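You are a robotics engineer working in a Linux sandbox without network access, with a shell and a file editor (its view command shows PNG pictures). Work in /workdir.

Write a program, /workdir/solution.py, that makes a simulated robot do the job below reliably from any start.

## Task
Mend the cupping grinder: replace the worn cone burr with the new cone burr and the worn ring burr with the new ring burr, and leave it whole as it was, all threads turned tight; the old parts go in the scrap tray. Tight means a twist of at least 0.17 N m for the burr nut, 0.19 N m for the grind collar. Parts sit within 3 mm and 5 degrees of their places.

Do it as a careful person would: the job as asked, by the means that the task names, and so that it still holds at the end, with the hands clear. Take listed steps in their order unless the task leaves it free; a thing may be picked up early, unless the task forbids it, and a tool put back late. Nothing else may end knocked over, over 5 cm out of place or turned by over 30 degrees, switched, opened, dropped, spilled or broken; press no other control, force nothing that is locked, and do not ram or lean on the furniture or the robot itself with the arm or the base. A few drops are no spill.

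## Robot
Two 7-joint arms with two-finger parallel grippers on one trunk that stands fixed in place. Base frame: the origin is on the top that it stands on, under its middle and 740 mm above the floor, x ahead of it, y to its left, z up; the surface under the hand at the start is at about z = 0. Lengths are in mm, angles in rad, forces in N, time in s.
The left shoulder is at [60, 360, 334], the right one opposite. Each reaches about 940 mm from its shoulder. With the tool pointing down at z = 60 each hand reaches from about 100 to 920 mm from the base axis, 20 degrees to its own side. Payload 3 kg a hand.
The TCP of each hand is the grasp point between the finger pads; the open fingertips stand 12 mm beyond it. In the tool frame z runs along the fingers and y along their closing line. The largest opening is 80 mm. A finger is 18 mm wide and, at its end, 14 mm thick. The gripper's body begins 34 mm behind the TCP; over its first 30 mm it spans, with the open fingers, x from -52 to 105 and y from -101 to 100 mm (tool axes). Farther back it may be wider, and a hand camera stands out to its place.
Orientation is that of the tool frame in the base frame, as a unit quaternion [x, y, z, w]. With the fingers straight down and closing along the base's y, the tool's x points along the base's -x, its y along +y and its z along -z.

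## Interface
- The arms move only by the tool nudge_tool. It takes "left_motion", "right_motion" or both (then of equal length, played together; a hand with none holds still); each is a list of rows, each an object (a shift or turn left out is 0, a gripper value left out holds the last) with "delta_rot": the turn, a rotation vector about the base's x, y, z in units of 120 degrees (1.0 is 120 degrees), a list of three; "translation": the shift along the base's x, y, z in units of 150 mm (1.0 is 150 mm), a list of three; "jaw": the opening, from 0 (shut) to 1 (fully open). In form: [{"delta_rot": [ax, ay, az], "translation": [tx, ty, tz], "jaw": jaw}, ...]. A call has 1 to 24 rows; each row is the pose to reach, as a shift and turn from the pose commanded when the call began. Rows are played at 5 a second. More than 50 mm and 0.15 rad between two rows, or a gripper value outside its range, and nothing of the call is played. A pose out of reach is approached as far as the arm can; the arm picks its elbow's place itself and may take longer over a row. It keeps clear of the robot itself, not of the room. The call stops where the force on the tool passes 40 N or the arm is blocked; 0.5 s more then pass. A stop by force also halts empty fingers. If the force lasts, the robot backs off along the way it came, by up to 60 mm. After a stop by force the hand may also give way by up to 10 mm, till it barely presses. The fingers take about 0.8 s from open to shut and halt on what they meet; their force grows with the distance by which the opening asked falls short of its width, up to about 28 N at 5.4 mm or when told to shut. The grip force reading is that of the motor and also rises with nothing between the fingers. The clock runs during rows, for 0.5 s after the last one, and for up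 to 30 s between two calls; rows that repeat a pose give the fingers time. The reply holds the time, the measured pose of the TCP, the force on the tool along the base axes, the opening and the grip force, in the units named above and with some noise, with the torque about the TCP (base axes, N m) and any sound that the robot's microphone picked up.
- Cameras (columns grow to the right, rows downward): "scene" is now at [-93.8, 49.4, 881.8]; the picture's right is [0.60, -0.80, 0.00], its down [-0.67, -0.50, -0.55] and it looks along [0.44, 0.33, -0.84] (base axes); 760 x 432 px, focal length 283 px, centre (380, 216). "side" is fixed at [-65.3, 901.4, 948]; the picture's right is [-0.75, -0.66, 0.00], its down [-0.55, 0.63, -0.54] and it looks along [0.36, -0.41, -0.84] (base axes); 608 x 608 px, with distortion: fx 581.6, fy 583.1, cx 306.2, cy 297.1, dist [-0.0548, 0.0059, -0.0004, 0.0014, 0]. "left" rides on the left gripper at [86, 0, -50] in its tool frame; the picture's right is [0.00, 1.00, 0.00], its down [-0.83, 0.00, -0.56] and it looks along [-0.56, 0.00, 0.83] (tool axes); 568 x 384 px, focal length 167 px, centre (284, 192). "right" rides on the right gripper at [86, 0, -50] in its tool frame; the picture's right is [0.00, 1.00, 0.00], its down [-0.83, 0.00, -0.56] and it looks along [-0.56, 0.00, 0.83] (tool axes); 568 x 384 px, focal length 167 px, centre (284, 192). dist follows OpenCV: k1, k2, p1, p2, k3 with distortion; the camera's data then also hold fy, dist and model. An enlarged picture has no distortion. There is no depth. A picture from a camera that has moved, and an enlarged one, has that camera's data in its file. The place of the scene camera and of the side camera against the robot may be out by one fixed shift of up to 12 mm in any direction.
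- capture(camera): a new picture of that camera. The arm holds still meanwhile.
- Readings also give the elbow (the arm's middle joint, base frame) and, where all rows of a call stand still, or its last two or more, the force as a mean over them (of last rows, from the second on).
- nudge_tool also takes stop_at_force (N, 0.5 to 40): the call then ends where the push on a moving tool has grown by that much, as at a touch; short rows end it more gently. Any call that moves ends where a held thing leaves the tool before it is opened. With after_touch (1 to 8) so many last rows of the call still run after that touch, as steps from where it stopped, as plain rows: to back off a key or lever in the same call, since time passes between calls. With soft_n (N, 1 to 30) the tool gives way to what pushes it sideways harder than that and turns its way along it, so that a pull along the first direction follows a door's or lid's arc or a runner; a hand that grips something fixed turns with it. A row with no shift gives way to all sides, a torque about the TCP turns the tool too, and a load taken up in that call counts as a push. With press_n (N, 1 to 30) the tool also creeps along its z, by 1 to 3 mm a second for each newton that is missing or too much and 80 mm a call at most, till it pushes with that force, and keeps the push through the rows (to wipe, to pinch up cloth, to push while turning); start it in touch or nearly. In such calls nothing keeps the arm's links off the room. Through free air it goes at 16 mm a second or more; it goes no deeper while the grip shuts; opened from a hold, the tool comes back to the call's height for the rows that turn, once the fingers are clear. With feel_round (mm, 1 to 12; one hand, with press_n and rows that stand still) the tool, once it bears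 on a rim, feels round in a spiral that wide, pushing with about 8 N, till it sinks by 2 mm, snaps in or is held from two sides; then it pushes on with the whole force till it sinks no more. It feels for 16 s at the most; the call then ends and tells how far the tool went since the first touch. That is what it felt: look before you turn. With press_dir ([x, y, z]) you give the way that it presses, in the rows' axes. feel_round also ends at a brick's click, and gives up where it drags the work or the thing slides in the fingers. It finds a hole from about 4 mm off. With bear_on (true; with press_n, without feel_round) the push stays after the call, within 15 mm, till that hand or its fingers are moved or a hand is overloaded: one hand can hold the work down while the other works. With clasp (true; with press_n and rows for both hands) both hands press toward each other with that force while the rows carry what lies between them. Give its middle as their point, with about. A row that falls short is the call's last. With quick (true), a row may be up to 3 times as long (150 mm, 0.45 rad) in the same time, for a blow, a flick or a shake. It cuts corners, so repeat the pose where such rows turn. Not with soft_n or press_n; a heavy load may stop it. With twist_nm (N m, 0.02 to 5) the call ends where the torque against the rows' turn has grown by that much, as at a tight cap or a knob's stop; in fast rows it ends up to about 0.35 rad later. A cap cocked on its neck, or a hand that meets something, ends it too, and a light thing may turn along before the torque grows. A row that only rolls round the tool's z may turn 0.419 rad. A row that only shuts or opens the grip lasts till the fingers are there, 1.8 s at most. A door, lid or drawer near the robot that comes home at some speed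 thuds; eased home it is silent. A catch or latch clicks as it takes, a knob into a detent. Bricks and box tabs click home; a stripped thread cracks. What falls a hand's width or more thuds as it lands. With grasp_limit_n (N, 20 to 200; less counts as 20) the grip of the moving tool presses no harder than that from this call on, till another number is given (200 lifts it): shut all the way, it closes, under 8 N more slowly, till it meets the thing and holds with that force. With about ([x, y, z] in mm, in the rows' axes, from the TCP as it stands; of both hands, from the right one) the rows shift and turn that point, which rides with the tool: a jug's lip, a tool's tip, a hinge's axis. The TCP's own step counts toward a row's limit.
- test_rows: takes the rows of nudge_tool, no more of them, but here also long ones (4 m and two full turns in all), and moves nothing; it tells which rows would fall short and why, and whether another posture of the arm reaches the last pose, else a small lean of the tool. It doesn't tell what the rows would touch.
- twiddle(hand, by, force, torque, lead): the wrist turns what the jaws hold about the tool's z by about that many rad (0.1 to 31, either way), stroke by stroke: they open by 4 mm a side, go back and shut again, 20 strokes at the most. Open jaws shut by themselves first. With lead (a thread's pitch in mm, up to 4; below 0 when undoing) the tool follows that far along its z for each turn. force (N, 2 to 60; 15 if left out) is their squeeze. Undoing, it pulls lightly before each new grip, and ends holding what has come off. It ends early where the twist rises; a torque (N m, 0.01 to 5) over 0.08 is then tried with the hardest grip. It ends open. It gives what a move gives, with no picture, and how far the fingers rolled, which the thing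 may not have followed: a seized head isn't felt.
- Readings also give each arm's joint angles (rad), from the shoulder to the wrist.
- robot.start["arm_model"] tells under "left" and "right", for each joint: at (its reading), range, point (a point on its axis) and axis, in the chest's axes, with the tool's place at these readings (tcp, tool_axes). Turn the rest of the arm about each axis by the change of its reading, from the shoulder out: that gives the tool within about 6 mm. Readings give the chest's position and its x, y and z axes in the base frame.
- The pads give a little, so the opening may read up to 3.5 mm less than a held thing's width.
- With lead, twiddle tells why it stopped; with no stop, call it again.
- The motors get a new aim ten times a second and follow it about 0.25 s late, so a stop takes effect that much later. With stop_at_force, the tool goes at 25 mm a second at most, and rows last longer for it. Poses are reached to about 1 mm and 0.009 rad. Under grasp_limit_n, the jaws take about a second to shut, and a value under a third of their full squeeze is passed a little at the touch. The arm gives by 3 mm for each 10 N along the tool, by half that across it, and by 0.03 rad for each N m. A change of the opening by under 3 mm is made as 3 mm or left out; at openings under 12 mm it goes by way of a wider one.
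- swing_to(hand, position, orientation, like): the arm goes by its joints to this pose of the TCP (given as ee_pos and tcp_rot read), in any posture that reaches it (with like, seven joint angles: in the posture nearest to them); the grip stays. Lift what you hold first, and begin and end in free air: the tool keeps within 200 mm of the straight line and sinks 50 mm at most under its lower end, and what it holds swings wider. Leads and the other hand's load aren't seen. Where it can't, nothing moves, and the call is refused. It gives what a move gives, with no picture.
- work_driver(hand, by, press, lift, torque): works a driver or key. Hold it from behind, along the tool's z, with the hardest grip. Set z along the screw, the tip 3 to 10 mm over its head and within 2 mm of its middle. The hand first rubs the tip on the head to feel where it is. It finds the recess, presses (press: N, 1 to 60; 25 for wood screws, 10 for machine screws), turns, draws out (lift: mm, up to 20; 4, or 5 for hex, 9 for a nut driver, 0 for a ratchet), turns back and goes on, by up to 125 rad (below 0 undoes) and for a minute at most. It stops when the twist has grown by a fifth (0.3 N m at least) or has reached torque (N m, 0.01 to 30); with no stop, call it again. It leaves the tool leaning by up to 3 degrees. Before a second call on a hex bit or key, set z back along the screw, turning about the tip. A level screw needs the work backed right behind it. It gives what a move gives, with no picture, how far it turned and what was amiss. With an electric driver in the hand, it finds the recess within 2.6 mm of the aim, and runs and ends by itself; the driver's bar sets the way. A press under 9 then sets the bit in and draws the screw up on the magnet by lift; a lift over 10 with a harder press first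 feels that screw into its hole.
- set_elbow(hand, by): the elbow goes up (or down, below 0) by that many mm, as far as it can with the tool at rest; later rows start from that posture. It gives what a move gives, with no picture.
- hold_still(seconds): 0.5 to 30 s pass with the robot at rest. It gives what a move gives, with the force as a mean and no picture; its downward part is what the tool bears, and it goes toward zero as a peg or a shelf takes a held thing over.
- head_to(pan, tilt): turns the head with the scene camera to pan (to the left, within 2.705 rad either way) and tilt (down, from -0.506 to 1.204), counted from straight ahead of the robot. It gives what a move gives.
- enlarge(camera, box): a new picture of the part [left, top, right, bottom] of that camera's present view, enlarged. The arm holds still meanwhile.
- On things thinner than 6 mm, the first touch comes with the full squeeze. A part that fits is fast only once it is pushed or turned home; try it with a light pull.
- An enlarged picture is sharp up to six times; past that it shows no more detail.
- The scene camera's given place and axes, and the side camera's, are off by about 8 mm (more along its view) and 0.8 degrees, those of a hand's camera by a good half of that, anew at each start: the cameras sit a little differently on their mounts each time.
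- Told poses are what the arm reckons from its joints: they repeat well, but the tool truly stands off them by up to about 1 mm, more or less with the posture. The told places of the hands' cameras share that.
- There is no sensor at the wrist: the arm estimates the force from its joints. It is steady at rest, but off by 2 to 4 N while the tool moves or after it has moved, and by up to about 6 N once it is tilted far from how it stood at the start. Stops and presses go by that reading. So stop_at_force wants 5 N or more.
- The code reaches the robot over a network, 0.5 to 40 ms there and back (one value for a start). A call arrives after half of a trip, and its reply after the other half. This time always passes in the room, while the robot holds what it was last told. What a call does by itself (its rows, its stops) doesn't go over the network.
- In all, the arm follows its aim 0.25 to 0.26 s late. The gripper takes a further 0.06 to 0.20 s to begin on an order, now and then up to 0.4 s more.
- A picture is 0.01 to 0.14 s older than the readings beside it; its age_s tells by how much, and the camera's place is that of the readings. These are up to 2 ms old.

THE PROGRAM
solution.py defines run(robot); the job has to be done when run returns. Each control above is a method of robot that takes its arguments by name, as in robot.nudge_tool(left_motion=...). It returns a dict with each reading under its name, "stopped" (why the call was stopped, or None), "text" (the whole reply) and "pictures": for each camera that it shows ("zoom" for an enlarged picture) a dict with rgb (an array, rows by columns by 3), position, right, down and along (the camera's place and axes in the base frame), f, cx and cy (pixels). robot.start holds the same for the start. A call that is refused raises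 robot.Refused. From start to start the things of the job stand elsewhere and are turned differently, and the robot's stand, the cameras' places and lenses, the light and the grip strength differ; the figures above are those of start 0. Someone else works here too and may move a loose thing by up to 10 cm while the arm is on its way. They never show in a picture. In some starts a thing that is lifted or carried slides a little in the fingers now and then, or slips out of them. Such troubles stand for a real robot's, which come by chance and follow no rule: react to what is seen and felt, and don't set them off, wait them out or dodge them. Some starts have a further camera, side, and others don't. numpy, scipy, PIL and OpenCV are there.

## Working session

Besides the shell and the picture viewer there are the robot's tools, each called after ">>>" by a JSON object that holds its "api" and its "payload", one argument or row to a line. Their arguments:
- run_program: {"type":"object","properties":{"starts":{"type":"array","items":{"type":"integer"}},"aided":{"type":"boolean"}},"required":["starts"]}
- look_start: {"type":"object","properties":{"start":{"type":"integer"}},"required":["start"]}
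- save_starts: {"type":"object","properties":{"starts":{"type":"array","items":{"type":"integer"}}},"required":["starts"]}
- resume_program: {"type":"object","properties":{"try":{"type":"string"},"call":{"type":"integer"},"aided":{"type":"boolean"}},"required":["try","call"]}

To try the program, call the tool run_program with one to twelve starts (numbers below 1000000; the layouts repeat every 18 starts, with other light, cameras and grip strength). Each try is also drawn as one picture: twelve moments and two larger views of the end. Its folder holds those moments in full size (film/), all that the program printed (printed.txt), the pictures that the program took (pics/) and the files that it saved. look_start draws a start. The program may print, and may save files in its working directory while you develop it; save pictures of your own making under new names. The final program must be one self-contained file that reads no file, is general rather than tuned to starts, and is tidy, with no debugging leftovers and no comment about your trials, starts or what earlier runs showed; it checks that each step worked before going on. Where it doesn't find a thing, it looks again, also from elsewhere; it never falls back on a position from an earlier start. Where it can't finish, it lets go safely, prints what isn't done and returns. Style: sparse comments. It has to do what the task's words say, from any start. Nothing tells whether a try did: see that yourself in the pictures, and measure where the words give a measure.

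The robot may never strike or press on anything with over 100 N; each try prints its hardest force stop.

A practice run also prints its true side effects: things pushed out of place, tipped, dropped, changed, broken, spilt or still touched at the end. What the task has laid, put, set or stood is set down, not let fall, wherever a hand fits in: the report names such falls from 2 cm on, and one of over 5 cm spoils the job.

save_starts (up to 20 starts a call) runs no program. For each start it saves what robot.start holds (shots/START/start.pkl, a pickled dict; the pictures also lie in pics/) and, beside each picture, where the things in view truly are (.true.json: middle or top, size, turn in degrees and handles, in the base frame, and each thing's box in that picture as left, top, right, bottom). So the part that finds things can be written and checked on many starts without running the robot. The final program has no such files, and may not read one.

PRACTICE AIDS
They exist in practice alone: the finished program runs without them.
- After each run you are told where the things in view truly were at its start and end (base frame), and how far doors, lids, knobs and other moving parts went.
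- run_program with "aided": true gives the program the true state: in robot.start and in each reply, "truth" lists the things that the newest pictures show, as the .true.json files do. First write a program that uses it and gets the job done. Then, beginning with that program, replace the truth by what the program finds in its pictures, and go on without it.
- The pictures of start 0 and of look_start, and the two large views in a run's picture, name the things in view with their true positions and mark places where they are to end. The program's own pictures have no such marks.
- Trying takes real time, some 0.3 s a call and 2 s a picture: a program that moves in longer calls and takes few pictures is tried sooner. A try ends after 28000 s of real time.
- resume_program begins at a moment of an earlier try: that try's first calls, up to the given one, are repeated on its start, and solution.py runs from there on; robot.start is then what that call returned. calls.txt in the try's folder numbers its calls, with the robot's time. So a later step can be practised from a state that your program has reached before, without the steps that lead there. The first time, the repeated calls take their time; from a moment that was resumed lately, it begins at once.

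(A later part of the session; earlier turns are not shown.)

```bash
cd /workdir; ls; cat dev/build.sh; wc -l src/*; cat src/a_head.py src/b_parts.py
```

```text
__pycache__
dev
old
pics
runs
shots
solution.py
src
start0
#!/bin/bash
# build.sh [extra dev files]: src + extras -> solution.py ; src -> dev/core.py
cd /workdir
python3 - "$@" <<'P'
import sys,glob
t='\n\n\n'.join(open(f).read().strip('\n') for f in sorted(glob.glob('src/*.py')))+'\n'
open('dev/core.py','w').write(t)
open('solution.py','w').write(t+''.join('\n\n'+open('dev/'+f).read() for f in sys.argv[1:]))
P
python3 -m py_compile solution.py
   95 src/a_head.py
  145 src/b_parts.py
  296 src/c_vision.py
  116 src/d_kin.py
  252 src/e_arm.py
  170 src/f_room.py
  558 src/g_job.py
 1632 total
"""Replace both burrs of the cupping grinder.

The grinder is taken apart from the top, the worn burrs go to the scrap tray and the
parts are fitted in the order of the leaflet. All parts are round, so each is found
by matching its outline in the pictures. Lengths are in mm, angles in rad.
"""
import copy
from contextlib import suppress
from dataclasses import dataclass, field
from functools import partial
from itertools import islice, product
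from operator import itemgetter

import cv2
import numpy as np
from scipy.ndimage import gaussian_filter1d
from scipy.optimize import least_squares
from scipy.sparse.csgraph import dijkstra
from scipy.spatial import KDTree
from scipy.spatial.transform import Rotation

TURN = 2 * np.pi
UP = np.array([0.0, 0.0, 1.0])


class Trouble(Exception):
    """A step did not work."""


class OutOfReach(Trouble):
    """The arm cannot get there."""


# ---------------------------------------------------------------- geometry

def norm(v):
    return np.linalg.norm(v, axis=-1)


def unit(v):
    return v / np.maximum(norm(v), 1e-12)[..., None]


def dot(a, b):
    return (a * b).sum(-1)


def wrap(angle, period=TURN):
    return (angle + period / 2) % period - period / 2


def spin(axis, angle):
    return Rotation.from_rotvec(np.asarray(angle, float)[..., None] * axis).as_matrix()


def turn_of(rot):
    return Rotation.from_matrix(rot).as_rotvec()


def swivel(u, v):
    """The smallest rotation that takes direction u to v."""
    return Rotation.align_vectors(v, u)[0].as_matrix()


def angle_between(u, v):
    return np.arccos(np.clip(dot(u, v), -1, 1))


def angle_about(w, u, v):
    return np.arctan2(dot(np.cross(u, v), w), dot(u, v) - dot(u, w) * dot(v, w))


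def heading(angle):
    angle = np.asarray(angle, float)
    return np.stack([np.cos(angle), np.sin(angle), 0 * angle], -1)


def at_height(point, z):
    return np.array([point[0], point[1], z], float)


def grid(centre, radius, step):
    ticks = np.arange(-(radius // step), radius // step + 1) * step
    return centre + np.stack(np.meshgrid(ticks, ticks, [0.0], indexing="ij"), -1)[:, :, 0]


def tool_down(yaw, lean=0.0):
    """Tool frame with the fingers down, leaning about their closing line."""
    return spin(UP, yaw) @ np.diag([-1.0, 1.0, -1.0]) @ spin(np.array([0.0, 1.0, 0.0]), lean)


def yaw_of(rot):
    return np.arctan2(-rot[0, 1], rot[1, 1])


# ---------------------------------------------------------------- parts

# Least and most (brightness, red over green, green over blue) against the camera's usual colour.
TINTS = {"steel": ((0.33, 0.80, 0.70), (9.0, 1.17, 1.25)), "rust": ((0.10, 1.13, 1.04), (0.95, 1.65, 1.55)),
         "brass": ((0.22, 1.08, 1.55), (9.0, 1.55, 9.00)), "black": ((0.00, 0.85, 0.80), (0.45, 1.17, 1.22)),
         "dark": ((0.00, 0.93, 0.82), (0.7, 1.45, 1.40)), "amber": ((0.22, 1.01, 0.97), (1.20, 1.50, 1.50))}


@dataclass(eq=False)
class Part:
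    name: str
    colour: str
    profile: list       # section through the part as (radius, height), anticlockwise
    rims: list          # circles that show as edges, the plainest first
    rests: tuple        # tilts at which it lies still
    seat: float         # height of its foot on the finished grinder
    entry: float        # height of its foot where it meets what it fits onto
    grip: float         # height of the TCP over its foot
    width: float        # between the fingers
    wall: float = 0.0   # radius of the wall to pinch, if too wide for the jaws
    pitch: float = 0.0
    turns: float = 0.0  # from the thread's start to its seat, at the least
    lugs: bool = False
    twofaced: bool = False  # looks the same either way up
    plain: float = 0.52  # share of its outline that must show for it to count as found

    def __post_init__(self):
        self.section = np.array(self.profile, float)
        self.radius, self.height = self.section.max(0)
        self.face, self.sole = self.rims[0][1], self.section[1, 0]
        self.size = np.hypot(self.radius, self.height / 2)
        self.worn = self.colour == "rust"
        self.body = np.zeros((int(self.height * 10) + 12, int(self.radius * 10) + 12), np.uint8)
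        cv2.fillPoly(self.body, [np.round(self.section * 10 + [0, 5]).astype(np.int32)], 1)
        self.body = cv2.erode(self.body, np.ones((5, 5), np.uint8))

    def contains(self, points):
        row = np.clip(points[..., 2] * 10 + 5.5, 0, self.body.shape[0] - 1).astype(int)
        col = np.clip(norm(points[..., :2]) * 10 + 0.5, 0, self.body.shape[1] - 1).astype(int)
        return self.body[row, col] > 0

    def extent(self, tilt):
        """How far it reaches from its foot along a line at that angle to its axis."""
        return (self.section @ [abs(np.sin(tilt)), np.cos(tilt)]).max()

    def middle(self, pose):
        return pose.foot + pose.axis * self.height / 2

    def under(self, pose):
        """The point of the floor that it rests on, under its middle."""
        return at_height(self.middle(pose), pose.foot[2] - self.extent(np.pi - pose.tilt))

    def set_on(self, pose, place):
        return pose.shifted(place - self.under(pose))

    def resting(self, place, tilts):
        """The poses in which it may lie at place."""
        return [self.set_on(Pose(np.zeros(3), UP * np.cos(tilt) + way * np.sin(tilt), np.cross(UP, way)), place)
                for tilt in tilts for way in heading(np.arange(32 if np.sin(tilt) > 0.01 else 1) * TURN / 32)]

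    def facing(self, pose, way, eye):
        """The pose with the top toward way, if the part's looks leave that open, as a drum's do from the side."""
        sidelong = np.pi / 2 in self.rests and abs(unit(eye - self.middle(pose)) @ pose.axis) < 0.45
        return self.flipped(pose) if (self.twofaced or sidelong) and pose.axis @ way < 0 else pose

    def flipped(self, pose):
        return Pose(pose.foot + self.height * pose.axis, -pose.axis, pose.lug)

    def hold(self, pose, rot=None):
        """The point that the pads take it at, its width there and the radius of the wall, if that is pinched."""
        if rot is not None and abs(rot[:, 1] @ pose.axis) > 0.2:
            slant = angle_between(rot[:, 1], pose.axis)
            return self.middle(pose) + max(self.radius - 13, 0) * UP, self.extent(slant) + self.extent(np.pi - slant), 0.0
        height = min(self.grip, self.height - 3)
        if pose.tilt > 2.4:
            return pose.foot + (self.height - height) * pose.axis, 2 * self.sole, 0.0
        return pose.foot + height * pose.axis, self.width, self.wall


def cone_burr(name, colour):
    return Part(name, colour, [(4.3, 0), (14.4, 0), (14.4, 1.5), (9, 10.7), (9, 22), (4.3, 22)],
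                [(9, 22), (4.3, 22), (14.4, 1.5), (9, 10.7), (4.3, 0)], (0, 1.83, np.pi),
                seat=129, entry=162, grip=24.5, width=18)


def ring_burr(name, colour):
    return Part(name, colour, [(16, 0), (22, 0), (22, 22), (16.9, 22), (13, 12)],
                [(22, 22), (16.9, 22), (22, 0.3), (16, 0)], (0, np.pi / 2, np.pi),
                seat=129, entry=165, grip=24.5, width=43.6, lugs=True)


NEW_CONE, WORN_CONE = cone_burr("new cone burr", "steel"), cone_burr("worn cone burr", "rust")
NEW_RING, WORN_RING = ring_burr("new ring burr", "steel"), ring_burr("worn ring burr", "rust")
NUT = Part("burr nut", "brass", [(4.3, 0), (10.6, 0), (11.1, 0.6), (11.1, 13.4), (10.6, 14), (4.3, 14)],
           [(10.6, 14), (4.3, 14), (10.6, 0), (4.3, 0)], (0, np.pi / 2, np.pi),
           seat=151, entry=162, grip=13.5, width=22, pitch=1.25, turns=5.9, twofaced=True, plain=0.6)
COLLAR = Part("grind collar", "black", [(25, 0), (28.9, 0), (28.9, 41), (21.8, 41), (20.4, 39.3), (20.4, 28), (25, 28)],
              [(28.65, 41), (21.8, 41), (20.4, 39.3), (28.9, 0), (25, 0)], (0, np.pi / 2, np.pi),
              seat=123, entry=165, grip=33, width=58, pitch=2.0, turns=2.9, plain=0.48)
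HOPPER = Part("bean hopper", "amber",
              [(16.5, 0), (19.5, 0), (19.5, 28), (45, 57.5), (45, 84.3), (42, 84.3), (42, 57.5), (16.5, 28.5)],
              [(45, 84.3), (42, 84.3), (45, 57.5), (16.5, 28.5), (19.5, 0)], (0, 1.15, np.pi),
              seat=154, entry=165, grip=77, width=3, wall=43.5, plain=0.42)
LID = Part("hopper lid", "dark", [(0, 0), (40.5, 0), (40.5, 7), (46, 7), (46, 10), (11.1, 12.4), (11.1, 26.3), (9.8, 28), (0, 28)],
           [(45.9, 10), (11.1, 12.4), (11.1, 26.3), (45.8, 7)], (0,),
           seat=231, entry=238, grip=25.5, width=22, plain=0.6)

TAKE_OFF = (LID, HOPPER, COLLAR, WORN_RING, NUT, WORN_CONE)
PUT_ON = (NEW_CONE, NUT, NEW_RING, COLLAR, HOPPER, LID)
LUG_EDGES = np.array([[(25.1, 3.75, 9.5), (25.1, -3.75, 9.5)]]
                     + [[(25.1, side, 9.5), end] for side in (3.75, -3.75) for end in ((21.9, side, 9.5), (25.1, side, 3.5))])
TRAY_SIZE, TRAY_FLOOR, TRAY_RIM = np.array([124.0, 94.0]), 4.0, 22.0
LEAFLET_WIDTH, LEAFLET_HEIGHT, LEAFLET_LEAN = 420.0, 297.0, 0.47


@dataclass
class Pose:
    """Where a part is: the middle of its foot, its axis and, for a ring burr, its lugs' line."""
    foot: np.ndarray
    axis: np.ndarray = field(default_factory=UP.copy)
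    lug: np.ndarray = field(default_factory=lambda: heading(0.0))

    def moved(self, rot, shift):
        return Pose(rot @ self.foot + shift, rot @ self.axis, rot @ self.lug)

    def shifted(self, shift):
        return Pose(self.foot + shift, self.axis, self.lug)

    @property
    def frame(self):
        side = np.cross(self.axis, self.lug)
        side = unit(side if norm(side) > 0.1 else np.cross(self.axis, UP))
        return np.column_stack([np.cross(side, self.axis), side, self.axis])

    @property
    def tilt(self):
        return angle_between(self.axis, UP)

    @property
    def askew(self):
        return np.sin(self.tilt) > 0.14

    @property
    def on_grinder(self):
        return self.foot[2] > 100
```

```bash
cd /workdir; cat dev/sub.py; cat src/c_vision.py
```

```text
def sub(p,*pairs):
    p='/workdir/'+p; s=open(p).read()
    for a,b in pairs:
        assert s.count(a)==1,(a,s.count(a)); s=s.replace(a,b)
    open(p,'w').write(s)
def between(p,a,b,new):
    p='/workdir/'+p; s=open(p).read(); assert s.count(a)==1,(a,s.count(a)); i=s.index(a); j=s.index(b,i+1) if b else len(s)
    open(p,'w').write(s[:i]+new+s[j:])
# ---------------------------------------------------------------- vision

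class View:
    """A picture with its camera; hand is (position, frame, opening) if fingers show in it."""

    def __init__(self, picture, mount=None, hand=None, ground=None):
        self.image = cv2.GaussianBlur(picture["rgb"].astype(np.float32), (0, 0), 1.0)
        self.f, self.centre = picture["f"], np.array([picture["cx"], picture["cy"]]) - 0.5
        self.size = np.array(self.image.shape[1::-1])
        axes = np.column_stack([picture[key] for key in ("right", "down", "along")])
        self.told = np.array(picture["position"], float), Rotation.from_matrix(axes).as_matrix()
        self.hand = hand
        self.ground = np.median(self.image, (0, 1)) if ground is None else ground
        self.remount(np.zeros(6) if mount is None else mount)

    def remount(self, mount):
        position, axes = self.told
        self.eye = position + axes @ mount[:3]
        self.axes = axes @ Rotation.from_rotvec(mount[3:]).as_matrix()

    def moved(self, rot, shift):
        view = copy.copy(self)
        view.eye, view.axes = rot @ self.eye + shift, rot @ self.axes
        view.told = rot @ self.told[0] + shift, rot @ self.told[1]
        return view

    def project(self, points):
        local = (points - self.eye) @ self.axes
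        return local[..., :2] / np.maximum(local[..., 2:], 1.0) * self.f + self.centre

    def scale(self, point):
        return self.f / max((point - self.eye) @ self.axes[:, 2], 1.0)

    def shows(self, points, border=2):
        pixel = self.project(points)
        return ((pixel > border) & (pixel < self.size - 1 - border)).all(-1)

    def colours(self, pixel):
        grid = np.clip(pixel, -9, 9999).astype(np.float32).reshape(len(pixel), -1, 2)
        found = cv2.remap(self.image, grid, None, cv2.INTER_LINEAR, borderValue=(np.nan,) * 3)
        return found.reshape(pixel.shape[:-1] + (3,))

    def from_above(self, middle, half, step):
        """The picture laid onto the level plane through middle, and the point of each pixel."""
        points = grid(middle, half, step)
        return self.colours(self.project(points)), points

    def behind_fingers(self, points):
        if self.hand is None:
            return np.zeros(len(points), bool)
        position, rot, opening = self.hand
        start, eye = (points - position) @ rot, (self.eye - position) @ rot
        ray = start[:, None] + np.linspace(0, 0.6, 40)[:, None] * (eye - start)[:, None]
        x, y, z = abs(ray[..., 0]), abs(ray[..., 1]) - opening / 2, ray[..., 2]
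        pad = (x < 10) & (z < 13) & (z > -7) & (y > -0.6) & (y < 16)
        stem = (x < 12) & (z <= -7) & (y > 4) & (y < 27)
        return (pad | stem | ((x < 22) & (z < -33))).any(1)

    def edges(self, points, tangents, reach):
        """The edge next to each point, within reach pixels: its pixel, normal and whether it is clear."""
        pixel = self.project(points)
        along = unit(self.project(points + 0.05 * tangents) - pixel)
        normal = along[:, ::-1] * [1, -1]
        steps = np.arange(-np.ceil(reach) - 2, np.ceil(reach) + 2.1, 0.5)
        line = pixel[:, None] + steps[:, None] * normal[:, None]
        strip = sum(self.colours(line + k * along[:, None]) for k in (-2, 0, 2)) / 3
        slope = np.nan_to_num(norm(strip[:, 2:] - strip[:, :-2]))
        left, mid, right = slope[:, :-2], slope[:, 1:-1], slope[:, 2:]
        offset = steps[2:-2] + 0.25 * (right - left) / np.maximum(2 * mid - left - right, 1e-6)
        floor = np.clip(2.5 * np.percentile(slope, 25), 1.2, 3.0)
        merit = ((mid >= left) & (mid > right) & (mid > floor)) * np.sqrt(mid) * np.exp(-(steps[2:-2] / reach) ** 2)
        best = np.arange(len(points)), merit.argmax(1)
        clear = merit[best] > 0
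        return pixel + (offset[best] * clear)[:, None] * normal, normal, clear


def visible(view, part, pose, points, tangents):
    """Those of the part's own points that the camera sees, in the base frame."""
    frame = pose.frame
    eye = (view.eye - pose.foot) @ frame
    steps = np.geomspace(0.8, 2 * part.radius + part.height, 70)
    free = ~part.contains(points[:, None] + steps[:, None] * unit(eye - points)[:, None]).any(1)
    points, tangents = points[free] @ frame.T + pose.foot, tangents[free] @ frame.T
    keep = ~view.behind_fingers(points)
    return points[keep], tangents[keep]


def outline(view, part, pose):
    """Points and tangents along the part's rims and flanks."""
    points, tangents = [], []
    for radius, height in part.rims:
        round_ = np.linspace(0, TURN, int(28 + 2 * radius), endpoint=False)
        points.append(radius * heading(round_) + height * UP)
        tangents.append(heading(round_ + np.pi / 2))
    eye = (view.eye - pose.foot) @ pose.frame
    for (r0, z0), (r1, z1) in zip(part.profile, part.profile[1:]):
        cosine = (r0 + (r1 - r0) * (eye[2] - z0) / max(z1 - z0, 1e-6)) / max(norm(eye[:2]), 1e-6)
        if z1 - z0 > 5 and abs(cosine) < 0.95:
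            share = np.linspace(0.1, 0.9, int(4 + (z1 - z0) / 2))[:, None]
            for out in heading(np.arctan2(eye[1], eye[0]) + np.array([1, -1]) * np.arccos(cosine)):
                low, high = r0 * out + z0 * UP, r1 * out + z1 * UP
                points.append(low + share * (high - low))
                tangents.append(np.tile(unit(high - low), (len(share), 1)))
    return visible(view, part, pose, np.concatenate(points), np.concatenate(tangents))


def support(view, part, pose):
    """The share of the part's outline that lies on an edge; where its lines run together they count once."""
    points, tangents = outline(view, part, pose)
    if len(points) < 8:
        return 0.0
    scale, pixel = view.scale(points[0]), view.project(points)
    slack = max(1.0, 0.3 * scale)
    edge, _, clear = view.edges(points, tangents, slack)
    crowd = KDTree(pixel).query_ball_point(pixel, 0.12 * part.size * scale, return_length=True)
    return float(np.average(clear * np.exp(-(norm(edge - pixel) / slack) ** 2), weights=1 / crowd))


def fit(view, part, pose, doubt, frame=np.eye(3)):
    """Draw the outline onto the edges, within the doubt in shift and turn along frame. Gives pose and support."""
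    doubt, gone = np.maximum(doubt, 1e-4), np.zeros(6)
    for reach in (1.6, 1.0, 0.6, 0.4):
        points, tangents = outline(view, part, pose)
        if len(points) < 20:
            return pose, 0.0
        middle = pose.foot + part.face * pose.axis
        reach = max(reach * view.scale(middle), 1.5)
        target, normal, clear = view.edges(points, tangents, reach)
        pixel = view.project(points)
        miss = dot(target - pixel, normal)
        moves = [*frame.T, *(np.cross(axis, points - middle) for axis in frame.T)]
        slope = np.column_stack([dot(view.project(points + 1e-3 * move) - pixel, normal) * 1e3 for move in moves])
        step = np.zeros(6)
        for spread in (1.0, 0.5, 0.25):
            weight = clear / (1 + ((miss - slope @ step) / (spread * reach)) ** 2) / 10
            step = np.linalg.solve(slope.T * weight @ slope + np.diag(doubt ** -2), slope.T * weight @ miss - gone / doubt ** 2)
        gone += step
        rot = Rotation.from_rotvec(frame @ step[3:]).as_matrix()
        pose = pose.moved(rot, middle + frame @ step[:3] - rot @ middle)
    return pose, support(view, part, pose)


def edge_field(view, middle, half, step):
    """The edges in the level plane through middle, as complex numbers of twice their direction."""
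    picture = np.sqrt(view.from_above(middle, half, step)[0] + 8)
    slope = cv2.Sobel(picture, cv2.CV_32F, 0, 1) + 1j * cv2.Sobel(picture, cv2.CV_32F, 1, 0)
    edge = np.nan_to_num((slope ** 2).sum(-1))
    edge /= abs(edge) + 12 * np.median(abs(edge[edge != 0]) if edge.any() else 1) ** 0.5 * 0.2
    return [cv2.GaussianBlur(np.float32(side), (0, 0), 0.8) for side in (edge.real, edge.imag)]


def likely(view, part, poses, half):
    """Each pose with the level shift within half that lays its outline best on edges, and how well."""
    middle = np.mean([pose.foot + part.face * pose.axis for pose in poses], 0)
    step = float(np.clip(1 / view.scale(middle), 0.6, 1.5))
    shapes = []
    for pose in poses:
        points, tangents = outline(view, part, pose)
        rays = np.stack([points, points + 0.1 * tangents]) - view.eye
        flat = view.eye + rays * (middle[2] - view.eye[2]) / rays[..., 2:]
        near = norm(flat[0] - points) < 3 * part.radius + part.height
        shapes.append((np.round((flat[0, near] - middle)[:, :2] / step).astype(int),
                       -(unit(flat[1] - flat[0])[near] @ [1, 1j, 0]) ** 2))
    shift = int(half / step)
    border = max(abs(cells).max(initial=0) for cells, _ in shapes)
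    real, imag = edge_field(view, middle, (shift + border + 0.5) * step, step)
    found = []
    for pose, (cells, normals) in zip(poses, shapes):
        merit = np.zeros((2 * shift + 1,) * 2, np.float32)
        for (x, y), normal in zip(cells + border, normals.tolist()):
            window = np.s_[x:x + len(merit), y:y + len(merit)]
            merit += real[window] * normal.real + imag[window] * normal.imag
        best = np.array(np.unravel_index(merit.argmax(), merit.shape))
        found.append((pose.shifted(at_height((best - shift) * step, 0)), merit.max() / (len(cells) + 20)))
    return found


def has_tint(view, part, pose):
    """Whether the part's colour shows where it would be."""
    round_ = heading(np.arange(24) * TURN / 24)
    points = np.concatenate([radius * round_ + height * UP for radius, height in (part.section + np.roll(part.section, 1, 0)) / 2])
    colours = view.colours(view.project(visible(view, part, pose, points, points)[0]))
    colours = (colours[~np.isnan(colours[:, 0])] + 6) / (view.ground + 6)
    if len(colours) <= 8:
        return False
    tint = np.median(np.column_stack([colours.mean(1), colours[:, :2] / colours[:, 1:]]), 0)
    least, most = TINTS[part.colour]
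    return ((tint > least) & (tint < most)).all()


def polish(view, part, pose, doubt, frame):
    """The best of the fits from pose and from a little beside it, and its support."""
    shifts = np.concatenate([np.zeros((1, 3)), 2 * frame.T, -2 * frame.T])
    return max((fit(view, part, pose.shifted(shift), doubt, frame) for shift in shifts), key=itemgetter(1))


def match(view, part, poses, half, doubt, frame):
    """The pose that fits the picture best, starting from poses shifted by up to half, and its support."""
    by_tilt = {}
    for pose, _ in sorted(likely(view, part, poses, half), key=itemgetter(1), reverse=True):
        by_tilt.setdefault(round(pose.tilt, 1), []).append(pose)
    starts = [pose for alike in by_tilt.values() for pose in islice(filter(partial(has_tint, view, part), alike[:200]), 6)]
    pose, merit = max((fit(view, part, pose, doubt, frame) for pose in starts), key=itemgetter(1), default=(None, 0))
    return polish(view, part, pose, doubt, frame) if merit > 0.2 else (None, 0)


def find_part(view, part, poses, half, need):
    """The part's pose, if it shows with the support needed within half of one of the poses."""
    pose, merit = match(view, part, poses, half, (3, 3, 2, 0.03, 0.03, 0.1), np.eye(3)) if poses else (None, 0)
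    return pose if merit > need else None


def find_held(view, part, pose):
    """The pose of a part that may have slid or swung between the fingers, or None."""
    position, rot, _ = view.hand
    doubt = (2, 0.5, 2, 0.01, 0.06, 0)
    poses = [pose.moved(turn, position - turn @ position + slide * rot[:, 2])
             for turn in spin(rot[:, 1], [0, 0.15, -0.15, 0.3, -0.3, 0.5, -0.5]) for slide in (0, 4, 8, -4)]
    moved, merit = match(view, part, poses, 5, doubt, rot)
    pose, merit = max(polish(view, part, pose, doubt, rot), (moved, merit - 0.08), key=itemgetter(1))
    return pose if merit > 0.35 else None


def redness(picture):
    red, green, blue = np.moveaxis(np.nan_to_num(picture) + 10, -1, 0)
    return red ** 2 / (green * blue) * np.minimum(blue / green, 1) ** 2


def find_lugs(view, pose, guess):
    """The ring burr's pose with the line of its lugs; the guessed line wins a near tie."""
    out = heading(np.arange(720) * TURN / 720) @ pose.frame.T
    frames = np.stack([out, np.cross(pose.axis, out), 0 * out + pose.axis], 1)
    points = pose.foot + np.einsum("ekj,ajx->aekx", np.linspace(*LUG_EDGES.swapaxes(0, 1), 7, axis=1)[:, 1:-1], frames)
    pixel = view.project(points)
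    normal = unit(pixel[:, :, -1:] - pixel[:, :, :1])[..., ::-1] * [1, -1]
    levels = np.array([np.sqrt(view.colours(pixel + k * normal) + 8).mean(2) for k in range(-2, 3)])
    contrast = norm(np.nan_to_num(levels[2:] - levels[:-2])).max(0)
    shown = (out @ unit(view.eye - pose.foot) > -0.15) & ~view.behind_fingers(points[:, 0, 2])
    merit = np.exp(np.log(contrast + 0.02).mean(1)) * shown * np.where(abs(out @ guess) > 0.99, 1.2, 1)
    return Pose(pose.foot, pose.axis, out[gaussian_filter1d(merit.reshape(2, -1).max(0), 2, mode="wrap").argmax()])


def find_tray(view, near, half):
    """The pose of the red tray, with its long side as lug, or None."""
    step = 1.5
    picture, points = view.from_above(at_height(near, TRAY_RIM), half, step)
    red = redness(picture)
    mask = cv2.morphologyEx(np.uint8(red > 2.2 * np.percentile(red, 25)), cv2.MORPH_CLOSE, np.ones((5, 5)))
    for contour in cv2.findContours(mask, cv2.RETR_EXTERNAL, cv2.CHAIN_APPROX_NONE)[0]:
        middle, sides, angle = cv2.minAreaRect(np.float32(points[contour[:, 0, 1], contour[:, 0, 0], :2]))
        excess = np.sort(sides)[::-1] - TRAY_SIZE
        if excess.min() > -6 and excess.max() < 24 and cv2.contourArea(contour) * step ** 2 > 0.7 * TRAY_SIZE.prod():
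            tray = Pose(at_height(middle, 0), UP, heading(np.radians(angle + 90 * (sides[1] > sides[0]))))
            # The outer walls that face the camera widen the patch on that side.
            away = (tray.foot - view.eye) @ tray.frame[:, :2]
            return tray.shifted(tray.frame[:, :2] @ (np.clip(away / TRAY_SIZE, -1, 1) * excess / 2))
    return None


def find_leaflet(view, axis):
    """The middle of the leaflet's foot edge and the way it leans back, or None."""
    share = np.linspace(0.03, 0.97, 24)
    rim = np.concatenate([np.column_stack(pair) for side in (0, 1)
                          for pair in ((share, 0 * share + side), (0 * share + side, share))])
    inward = (rim == 0) * 1.0 - (rim == 1)
    rim = (rim - [0.5, 0]) * [LEAFLET_WIDTH, LEAFLET_HEIGHT]
    best = np.array([axis[0] + 125, axis[1], 0.0])
    for span, gap in (((90, 180, 0.42), 16), ((18, 30, 0.08), 7), ((6, 8, 0.025), 3)):
        ticks = np.linspace(-1, 1, 15)
        tried = best + span * np.stack(np.meshgrid(ticks, ticks, ticks), -1).reshape(-1, 3)
        sheet = np.stack([heading(tried[:, 2] + np.pi / 2),
                          heading(tried[:, 2]) * np.sin(LEAFLET_LEAN) + UP * np.cos(LEAFLET_LEAN)], 1)
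        inside, outside = (view.colours(view.project((rim + way * inward) @ sheet + (tried * [1, 1, 0])[:, None])).sum(-1)
                           for way in (gap, -gap))
        merit = np.clip(np.nan_to_num(np.log((inside + 30) / (outside + 30))), -0.1, 0.25).mean(1)
        best = tried[merit.argmax()]
    return (at_height(best, 0), heading(best[2])) if merit.max() > 0.08 else None


def is_rough(view, cells, radius):
    """For each point of the table, whether the view shows an edge or a pattern within radius."""
    around = cells[:, None] + np.linspace(0.3, 1, 24)[:, None] * radius * heading(np.arange(24) * 2.4)
    level = np.log(view.colours(view.project(around)) + 10)
    return ~(np.ptp(level, axis=1).max(-1) < 0.16)


def solve_mount(sightings, height):
    """How the hand camera truly sits, from (view, place) of one point at a known height. Gives mount, point and misses."""
    def misses(x):
        return np.array([(axes @ (x[:3] + Rotation.from_rotvec(x[3:6]).apply(local)) + eye) - at_height(x[6:], height)
                         for (eye, axes), local in seen])

    seen = [(view.told, (place - view.eye) @ view.axes) for view, place in sightings]
    doubt = np.array([4, 4, 6, 0.007, 0.007, 0.007])
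    x = least_squares(lambda x: np.append(x[:6] / doubt, misses(x) / 0.4), [0] * 6 + [*sightings[0][1][:2]], x_scale="jac").x
    return x[:6], at_height(x[6:], height), misses(x)
```

```bash
cd /workdir; cat src/e_arm.py src/f_room.py
```

```text
# ---------------------------------------------------------------- arms

HOVER = 50.0


class Arm:
    def __init__(self, room, name):
        self.room, self.name = room, name
        self.chain = Chain(room.readings["arm_model"][name], np.array(room.readings["chest position"]))
        self.base = at_height(self.chain.shoulder, 0)
        self.stand = [column(self.base, 75, 270), column(self.base, 88, 70), solid(self.base + [-77, 0, 8], (77, 97, 8)),
                      solid(self.base + [-70, 0, 70], (75, 72, 70), ball=10)]
        fold = 0.3 if name == "right" else 0.0
        self.parked = np.array([2.0 * np.sign(self.base[1]) * self.chain.mirror, -0.25 - fold, 0, 1.95 + fold, 0, 1.44, -0.8])
        self.lens = View(room.readings["pictures"][name]).moved(self.rot.T, -self.rot.T @ self.position)
        self.target = self.position, self.rot       # the pose last commanded
        self.mount = self.axis = None               # how its camera sits, and where it has the grinder's axis
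        self.part = self.held = self.width = None   # what the hand holds, its pose in the tool frame and the opening
        self.failed = []                            # poses that were of no use

    def read(self, key):
        return np.array(self.room.readings[f"{self.name}_{key}"], float)

    position = property(lambda self: self.read("ee_pos"))
    rot = property(lambda self: Rotation.from_quat(self.read("tcp_rot")).as_matrix())
    joints = property(lambda self: self.read("joint angles"))
    opening = property(lambda self: float(self.read("opening")))
    twist = property(lambda self: self.read("torque")[2])
    camera = property(lambda self: self.lens.moved(self.rot, self.position))
    carried = property(lambda self: self.held.moved(self.rot, self.position))

    def look(self, point, radius):
        picture = self.room.enlarge(self.name, self.camera, point, radius)
        return View(picture, self.mount, (self.position, self.rot, self.opening), self.lens.ground)

    def grips(self, width):
        return -2.2 - width / 30 < self.opening - width < 7

    def act(self, control, goal, **arguments):
        """Run a control that takes the tool to goal; tells whether it was stopped."""
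        reply = self.room.call(control, **arguments)
        stopped = reply["stopped"] or ""
        astray = stopped or "out of reach" in reply["text"] or "press_n" in arguments
        self.target = (self.position, self.rot) if astray else goal
        if "left the tool" in stopped:
            self.width = np.inf
            raise Trouble(f"something slipped from the {self.name} hand")
        return bool(stopped)

    # ---- short moves

    def play(self, steps, opening=None, **options):
        """Play (shift, turn) steps; tells whether the call was stopped."""
        rows = [{"translation": list(shift / 150), "delta_rot": list(turn * 3 / TURN)} for shift, turn in steps]
        if opening is not None:
            rows = [{**row, "jaw": min(opening / 80, 1.0)} for row in rows]
        (position, rot), (shift, turn) = self.target, steps[-1]
        goal = position + shift, Rotation.from_rotvec(turn).as_matrix() @ rot
        return self.act("nudge_tool", goal, **{f"{self.name}_motion": rows}, **options)

    def move(self, shift, turn=np.zeros(3), step=30, settle=0, **options):
        count = int(np.clip(np.ceil(max(norm(shift) / step, norm(turn) / 0.12)), 1, 24 - settle))
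        shares = np.minimum(np.arange(1, count + settle + 1) / count, 1)
        return self.play([(share * shift, share * turn) for share in shares], **options)

    def stay(self, **options):
        self.move(np.zeros(3), settle=1, **options)

    def roll(self, angle, pitch=0.0, step=0.41, about=None):
        """Turn about the upright through about, rising as a thread of that pitch does."""
        lever = np.zeros(3) if about is None else self.target[0] - about
        angles = np.linspace(0, angle, int(np.clip(np.ceil(abs(angle) / step), 1, 24)) + 1)[1:]
        return self.play([(spin(UP, a) @ lever - lever + UP * pitch * a / TURN, a * UP) for a in angles])

    def roll_left(self, way):
        """How far the wrist can still roll; way is 1 for anticlockwise, -1 for clockwise."""
        q = self.joints
        rising = way * self.chain.forward(q)[1][6, 0, 2] > 0
        return (self.chain.high[6] - q[6] if rising else q[6] - self.chain.low[6]) - 0.3

    def reach(self, position, rot):
        """Go straight to the pose, and once more if the move ends beside it."""
        for _ in range(2):
            if self.move(position - self.target[0], turn_of(rot @ self.target[1].T)):
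                raise Trouble(f"the {self.name} hand met something")
            miss = norm(position - self.position) + 50 * norm(turn_of(rot @ self.rot.T))
            if miss < 2:
                return
            self.target = self.position, self.rot
        if miss > 4:
            raise OutOfReach(f"the {self.name} hand fell short")
        self.target = position, rot

    def feel(self, position, step=2.0):
        """Go to position or till something is touched; tells whether it was."""
        return self.move(position - self.target[0], step=step, stop_at_force=7)

    def let_go(self):
        self.stay(opening=max(self.opening + 9, 21))
        self.part = None
        self.move(-HOVER * self.rot[:, 2], step=15)

    # ---- long moves

    def load(self, opening):
        """Balls that cover the fingers and what they hold, in the tool frame."""
        balls = [(0, side * (opening / 2 + out), z, radius)
                 for side in (1, -1) for out, z, radius in ((6, 0, 10), (14, -20, 14))]
        if self.part:
            balls.append((*self.part.middle(self.held), self.part.size))
        return np.array(balls, float)

    def links(self, q, margin=0.0):
        centres, radii = self.chain.balls(q)
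        return [solid(centre, ball=radius + margin) for centre, radius in zip(centres[0], radii)]

    def clearance(self, q, solids, extra):
        """The gap round each ball of the arm, for each posture."""
        centres, radii = self.chain.balls(q, extra)
        gap = distances(centres, solids)
        gap[:, :BODY] = np.minimum(gap[:, :BODY], centres[:, :BODY, 2])
        gap[:, NEAR:] = np.minimum(gap[:, NEAR:], distances(centres[:, NEAR:], self.stand))
        own = norm(centres[:, LINKS:, None] - centres[:, None, :NEAR]) - radii[:NEAR]
        gap[:, LINKS:] = np.minimum(gap[:, LINKS:], own.min(-1))
        return gap - radii

    def postures(self, options, solids, opening, rise, count):
        """For (position, frame, cost) options: so many of (cost, posture drawn back by rise, option), best first."""
        ranked, fingers = [], self.load(opening)[:4]
        options = [(position, rot, cost + sum(3 for place, frame in self.failed if norm(place - position) < 30
                                              and norm(turn_of(frame @ rot.T)) < 0.28)) for position, rot, cost in options]
        for option in sorted(options, key=lambda each: each[2]):
            position, rot, cost = option
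            if len(ranked) >= count and cost + 0.5 > ranked[count - 1][0]:
                break
            q = self.chain.inverse(position, rot)
            cost = cost + self.chain.strain(q) + 0.15 * norm(q - self.joints)
            if not (cost < (ranked[count - 1][0] if len(ranked) >= count else np.inf)).any():
                continue
            q, cost = q[np.argsort(cost)[:40]], np.sort(cost)[:40]
            gap = self.clearance(q, solids, fingers)
            cost = cost + (np.maximum(1 - gap / 25, 0) ** 3).sum(1) * 2 + np.where(gap.min(1) > 1, 0, np.inf)
            for index in np.argsort(cost)[:min(3, np.isfinite(cost).sum())]:
                above = self.chain.nearest(position - rise * rot[:, 2], rot, q[index])
                if (above is not None and norm(above - q[index]) < 0.8
                        and self.clearance(np.linspace(q[index], above, 4), solids, fingers).min() > 1):
                    ranked.append((cost[index] + self.chain.strain(above[None])[0] / 2, above, option))
                    ranked.sort(key=lambda entry: entry[0])
                    break
        return ranked[:count]

    def waypoints(self, ends):
        """Postures above the two ends of a move and between them."""
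        _, _, places, rots = self.chain.forward(ends)
        nodes = [self.chain.nearest(at_height(place, z), rot, q) for q, place, rot in zip(ends, places, rots)
                 for z in (place[2] + 50, place[2] + 120, 330, 430) if z > place[2]]
        between = np.linspace(*ends, 4)
        for q, place, rot in zip(between, *self.chain.forward(between)[2:]):
            out = unit(at_height(place - self.base, 0))
            nodes += [self.chain.nearest(self.base + far * out + z * UP, tool_down(yaw_of(rot)), q)
                      for far, z in ((340, 400), (450, 400), (400, 520))]
            nodes += [q - lift * np.eye(7)[1] for lift in (0.25, 0.5)]
        return [q for q in nodes if q is not None]

    def route(self, goal, solids, gap, scatter):
        """Postures that lead to goal and keep that gap, or None; scatter adds so many chance ones to choose from."""
        ends, extra = np.array([self.joints, goal]), self.load(self.opening)
        need = np.minimum(self.clearance(ends, solids, extra).min(0) - 2, gap)
        lowest = np.minimum(self.chain.balls(ends, extra)[0][..., 2].min(0) - 5, 110 + gap)

        def free(q):
            return ((self.clearance(q, solids, extra) > need) & (self.chain.balls(q, extra)[0][..., 2] > lowest)).all(1)

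        chance = np.linspace(*ends, scatter) + self.room.rng.normal(0, 0.35, (scatter, 7))
        nodes = np.array([*ends, *(q for q in [*self.waypoints(ends), *chance] if self.chain.margin(q) > 0.025)])
        nodes = nodes[free(nodes)]
        lengths = norm(nodes[:, None] - nodes) + 0.6 + np.maximum(self.chain.forward(nodes)[3][:, 2, 2] + 1, 0) * 20
        passed = set()
        while True:
            total, before = dijkstra(lengths, indices=0, return_predecessors=True)
            if np.isinf(total[1]):
                return None
            path = [1]
            while path[0]:
                path.insert(0, before[path[0]])
            for a, b in set(zip(path, path[1:])) - passed:
                q = np.linspace(nodes[a], nodes[b], int(abs(nodes[a] - nodes[b]).max() / 0.03) + 5)
                if not free(q).all():
                    lengths[a, b] = lengths[b, a] = 0
                    break
                passed.add((a, b))
            else:
                return nodes[path[1:]]

    def swing(self, goal, splits=2):
        """Go by the joints, in pieces that keep the tool near a straight line; what is refused goes by rows."""
        start = self.joints
        _, _, places, rots = self.chain.forward(np.linspace(start, goal, 21))
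        if (norm(places - np.linspace(places[0], places[-1], 21)).max() < 130
                and places[:, 2].min() > places[[0, -1], 2].min() - 30):
            try:
                stopped = self.act("swing_to", (places[-1], rots[-1]), hand=self.name, position=list(places[-1]),
                                   orientation=list(Rotation.from_matrix(rots[-1]).as_quat()), like=list(goal))
            except OutOfReach:
                splits -= 1
            else:
                if stopped:
                    raise Trouble(f"the {self.name} arm met something")
                return
        if splits >= 0:
            self.swing((start + goal) / 2, splits)
            self.swing(goal, splits)
        else:
            self.glide(places, rots)

    def glide(self, places, rots):
        """Take the tool through the poses, leaving out what can be."""
        rows = max(norm(np.diff(places, axis=0)).max() / 40, norm(turn_of(rots[1:] @ rots[:-1].transpose(0, 2, 1))).max() / 0.12)
        picked = sorted(range(len(places) - 1, 0, -int(np.clip(1 / rows, 1, 10))))
        if self.play([(places[k] - places[0], turn_of(rots[k] @ rots[0].T)) for k in picked]):
            raise Trouble(f"the {self.name} hand met something")
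        if norm(self.position - places[-1]) > 15:
            raise OutOfReach(f"the {self.name} hand fell short")

    def follow(self, goal):
        for gap, scatter in ((20, 0), (10, 20), (4, 60)):
            path = self.route(goal, self.room.obstacles(self), gap, scatter)
            if path is not None:
                for q in path:
                    self.swing(q)
                return
        raise OutOfReach(f"the {self.name} arm has no way there")

    def travel(self, options, rise=0.0, opening=None, at_grinder=False, apart=None):
        """Go to rise short of the best of the options, with the other arm out of the way, and give that option."""
        opening = self.opening if opening is None else opening
        for _, q, option in self.postures(options, self.room.obstacles(self, at_grinder, apart), opening, rise, 4):
            self.room.use(self)
            with suppress(OutOfReach):
                self.follow(q)
                return option
            self.failed.append(option[:2])
        raise OutOfReach(f"the {self.name} arm cannot get there")

    def hover(self, position, yaw):
        """Go to position with the tool about upright and about at that yaw."""
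        self.travel([(position, tool_down(yaw + aside, lean), abs(aside) + 9 * abs(lean))
                     for aside in (0, 0.4, -0.4) for lean in (0, 0.35, -0.35)])

    def park(self):
        if abs(self.joints - self.parked).max() > 0.05:
            self.follow(self.parked)
# ---------------------------------------------------------------- the room

BENCH = 390, 460    # from the grinder to the wall or the near edge, and to the left end
# The wall and the tall things of the work places left and right: middle from the grinder, and half size.
SURROUNDS = ((570, 0, 1000), (200, 2000, 1000)), ((200, 1090, 150), (400, 500, 150)), ((200, -1080, 145), (300, 400, 145))
SIDE_WALL = solid((0, -1060, 1000), (2000, 200, 1000))
MAST = [column((0, 0), 53, 70), solid((0, 0, 85), (74, 27, 21)), solid((-90, 0, 890), ball=120),
        solid((-50, 0, 490), (0, 0, 390), spin(heading(np.pi / 2), -0.115), disc=35)]


class Room:
    """The robot with its latest readings, and what is known of the things round it."""

    def __init__(self, robot):
        self.robot, self.readings = robot, dict(robot.start)
        self.arms = [Arm(self, name) for name in ("left", "right")]
        self.active = None
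        self.rng = np.random.default_rng(0)
        self.axis = self.leaflet = self.tray = self.slots = None
        self.poses = {}     # of the parts that stand somewhere
        self.clutter = None

    def call(self, control, **arguments):
        try:
            reply = getattr(self.robot, control)(**arguments)
        except self.robot.Refused as refusal:
            raise OutOfReach(f"{control} was refused: {refusal}") from refusal
        self.readings.update(reply)
        return reply

    def enlarge(self, name, camera, point, radius):
        half = np.clip(radius * camera.scale(point) / camera.size[1], 1 / 12, 0.5) * camera.size
        middle = np.clip(camera.project(point) + 0.5, half, camera.size - half)
        box = np.clip([middle - half, middle + half], 0, camera.size)
        return self.call("enlarge", camera=name, box=box.ravel().tolist())["pictures"]["zoom"]

    def other(self, arm):
        return next(each for each in self.arms if each is not arm)

    def use(self, arm):
        if self.active not in (None, arm):
            self.active.park()
        self.active = arm

    def seat(self, part):
        return Pose(at_height(self.axis, part.seat), UP, heading(0.0) if self.slots is None else self.slots)

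    def in_tray(self, place):
        return bool(self.tray) and (abs((place - self.tray.foot) @ self.tray.frame) < [*TRAY_SIZE / 2, 10]).all()

    def settled(self, part, pose):
        """The seen pose without the small errors in tilt and height that its support rules out."""
        if pose.tilt < 0.07:
            pose = Pose(pose.foot + part.face * (pose.axis - UP), UP, pose.lug)
        under = part.under(pose)
        floor = part.seat if pose.on_grinder else TRAY_FLOOR * self.in_tray(under)
        if abs(under[2] - floor) > 3.5 or pose.on_grinder and pose.askew:
            return pose
        if pose.on_grinder and self.slots is not None:
            pose = Pose(pose.foot, pose.axis, self.slots)
        return part.set_on(pose, at_height(under, floor))

    def on_thread(self, part, pose):
        return part.pitch and pose.on_grinder and not pose.askew and norm(pose.foot - self.seat(part).foot) < 20

    def things(self, at_grinder=False, apart=None):
        """Solids for all that stands on the table, but for what the hand is to work at."""
        if self.axis is None:
            # Till the grinder is found, the hands stay high and go no farther ahead than they are.
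            ahead = max(arm.position[0] for arm in self.arms) + 70
            return [solid((660, 0, 150), (450, 1000, 150)), solid((ahead + 200, 0, 1000), (200, 2000, 1000))]
        solids = [solid(self.axis, (0, 0, 102), disc=37, ball=14), solid(self.axis, (72, 58, 10)),
                  solid(self.axis + [-65, 0, 65], (25, 16, 35))]
        if not at_grinder:
            solids.append(column(self.axis, 25, 163))
        for part, pose in self.poses.items():
            if part is not apart and not (at_grinder and pose.on_grinder):
                solids.append(solid(part.middle(pose), (0, 0, part.height / 2), pose.frame, part.radius))
        if self.tray:
            middle, frame = self.tray.foot, self.tray.frame
            for wall in np.array([(1, 0), (-1, 0), (0, 1), (0, -1)]):
                solids.append(solid(middle + frame @ [*(wall * (TRAY_SIZE / 2 - 2)), TRAY_RIM / 2],
                                    [*np.where(wall, 2, TRAY_SIZE / 2), TRAY_RIM / 2], frame))
        front, back = self.leaflet or (self.axis + [85, 0, 0], heading(0.0))
        frame = Pose(front, UP, back).frame @ spin(heading(np.pi / 2), LEAFLET_LEAN)
        solids.append(solid(front + frame @ [90, 0, LEAFLET_HEIGHT / 2],
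                            (90, LEAFLET_WIDTH / (2 if self.leaflet else 1), LEAFLET_HEIGHT / 2), frame))
        return solids + [solid(self.axis + middle, half) for middle, half in SURROUNDS]

    def obstacles(self, arm, at_grinder=False, apart=None):
        """Solids for all that the arm may hit; the other arm counts as parked if it is the one at work."""
        other = self.other(arm)
        links = other.links(other.parked if other is self.active else other.joints, 24)
        return [SIDE_WALL, *MAST, *other.stand, column(other.base, 107, 270, 80), *links, *self.things(at_grinder, apart)]

    def furniture(self):
        return [*MAST, *self.arms[0].stand, *self.arms[1].stand, *self.things()]

    def cells(self, centre, radius, step):
        """Free points of the table round centre, nearest first."""
        cells = grid(at_height(centre, 0), radius, step).reshape(-1, 3)
        cells = cells[np.argsort(norm(cells - centre))]
        free = distances(cells + 12 * UP, self.furniture()) > 2
        ahead, left, _ = (cells - self.axis).T
        return cells[free & (norm((cells - centre)[:, :2]) < radius) & (abs(ahead) < BENCH[0]) & (left < BENCH[1])]

    def in_sight(self, camera, cells, solids):
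        """Which cells the camera sees from not too far aside, with nothing in between."""
        good = camera.shows(cells, 15) & (angle_between(unit(camera.eye - cells), UP) < 0.8)
        rays = cells[good, None] + np.linspace(0.08, 1, 20)[:, None] * (camera.eye - cells[good])[:, None]
        good[good] = distances(rays, solids).min(1, initial=np.inf) > 6
        return good

    def oversee(self, cells):
        """Take a hand to another place, where its camera sees the first of the cells and many others."""
        eye = self.active.camera.eye
        for arm in (self.active, self.other(self.active)):
            options, solids = [], self.obstacles(arm) + arm.stand
            for yaw, ahead in product(np.arange(8) * TURN / 8 + self.rng.uniform(0, TURN), (-70, 40, 160)):
                position, rot = at_height(cells[0] - ahead * heading(yaw), 360), tool_down(yaw)
                camera = arm.lens.moved(rot, position)
                seen = self.in_sight(camera, cells[:150], solids)
                if seen[0] and norm(camera.eye - eye) > 100:
                    options.append((position, rot, -4 * seen.mean()))
            with suppress(OutOfReach):
                arm.travel(options)
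                return True
        return False

    def sweep(self, centre, radius):
        """Views that together show the table round centre, each with the points of it that it shows."""
        def seen_now():
            arm = self.active
            return self.in_sight(arm.camera, cells, self.obstacles(arm) + arm.stand + arm.links(arm.joints)[:LINKS])

        cells = self.cells(centre, radius, 30)
        while len(cells):
            seen = seen_now() if self.active.position[2] > 300 else np.zeros(len(cells), bool)
            if not seen[0] and seen.sum() < 12:
                self.oversee(cells)
                seen = seen_now()
                hidden = ~seen & (norm(cells - cells[0]) < 50)
                cells, seen = cells[~hidden], seen[~hidden]
            if seen.any():
                near = seen & (norm(cells - cells[seen][0]) < 230)
                spot = cells[near].mean(0)
                view = self.active.look(spot, 170)
                done = seen & view.shows(cells, 35)
                done[np.flatnonzero(seen)[norm(cells[seen] - spot).argmin()]] = True
                yield view, cells[done]
                cells = cells[~done]

    def note_clutter(self, view):
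        """Keep the points of the table that the view, taken with the arms parked, does not show to be bare."""
        cells = self.cells(self.axis, 520, 10)
        solids = self.things() + [each for arm in self.arms for each in arm.stand + arm.links(arm.parked)]
        self.clutter = KDTree(cells[~self.in_sight(view, cells, solids) | is_rough(view, cells, 7)])

    def free_spot(self, part, arms, shun):
        """A bare place for the part that the arms reach well."""
        spots = self.cells(self.axis, 400, 20)
        solids = self.furniture() + [column(place, 30, 30) for place in shun]
        if self.tray:
            solids.append(column(self.tray.foot, 45, 20))
        gap = np.min([distances(spots + z * UP, solids) for z in (8, 60)] + [self.clutter.query(spots)[0] + 15], 0) - part.radius
        cost = (np.maximum(95 - gap, 0) / 30) ** 2 + np.maximum(35 - gap, 0) + abs(norm(spots - self.axis) - 170 - part.height) / 60
        for arm in self.arms:
            away = norm(spots - arm.base)
            cost += (np.maximum(abs(away - 520) - 170 if arm in arms else 270 - away, 0) / 20) ** 2
        return spots[np.argmin(cost + np.maximum(140 - spots[:, 0], 0) + np.maximum(spots[:, 0] - self.axis[0] - 190, 0))]
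```

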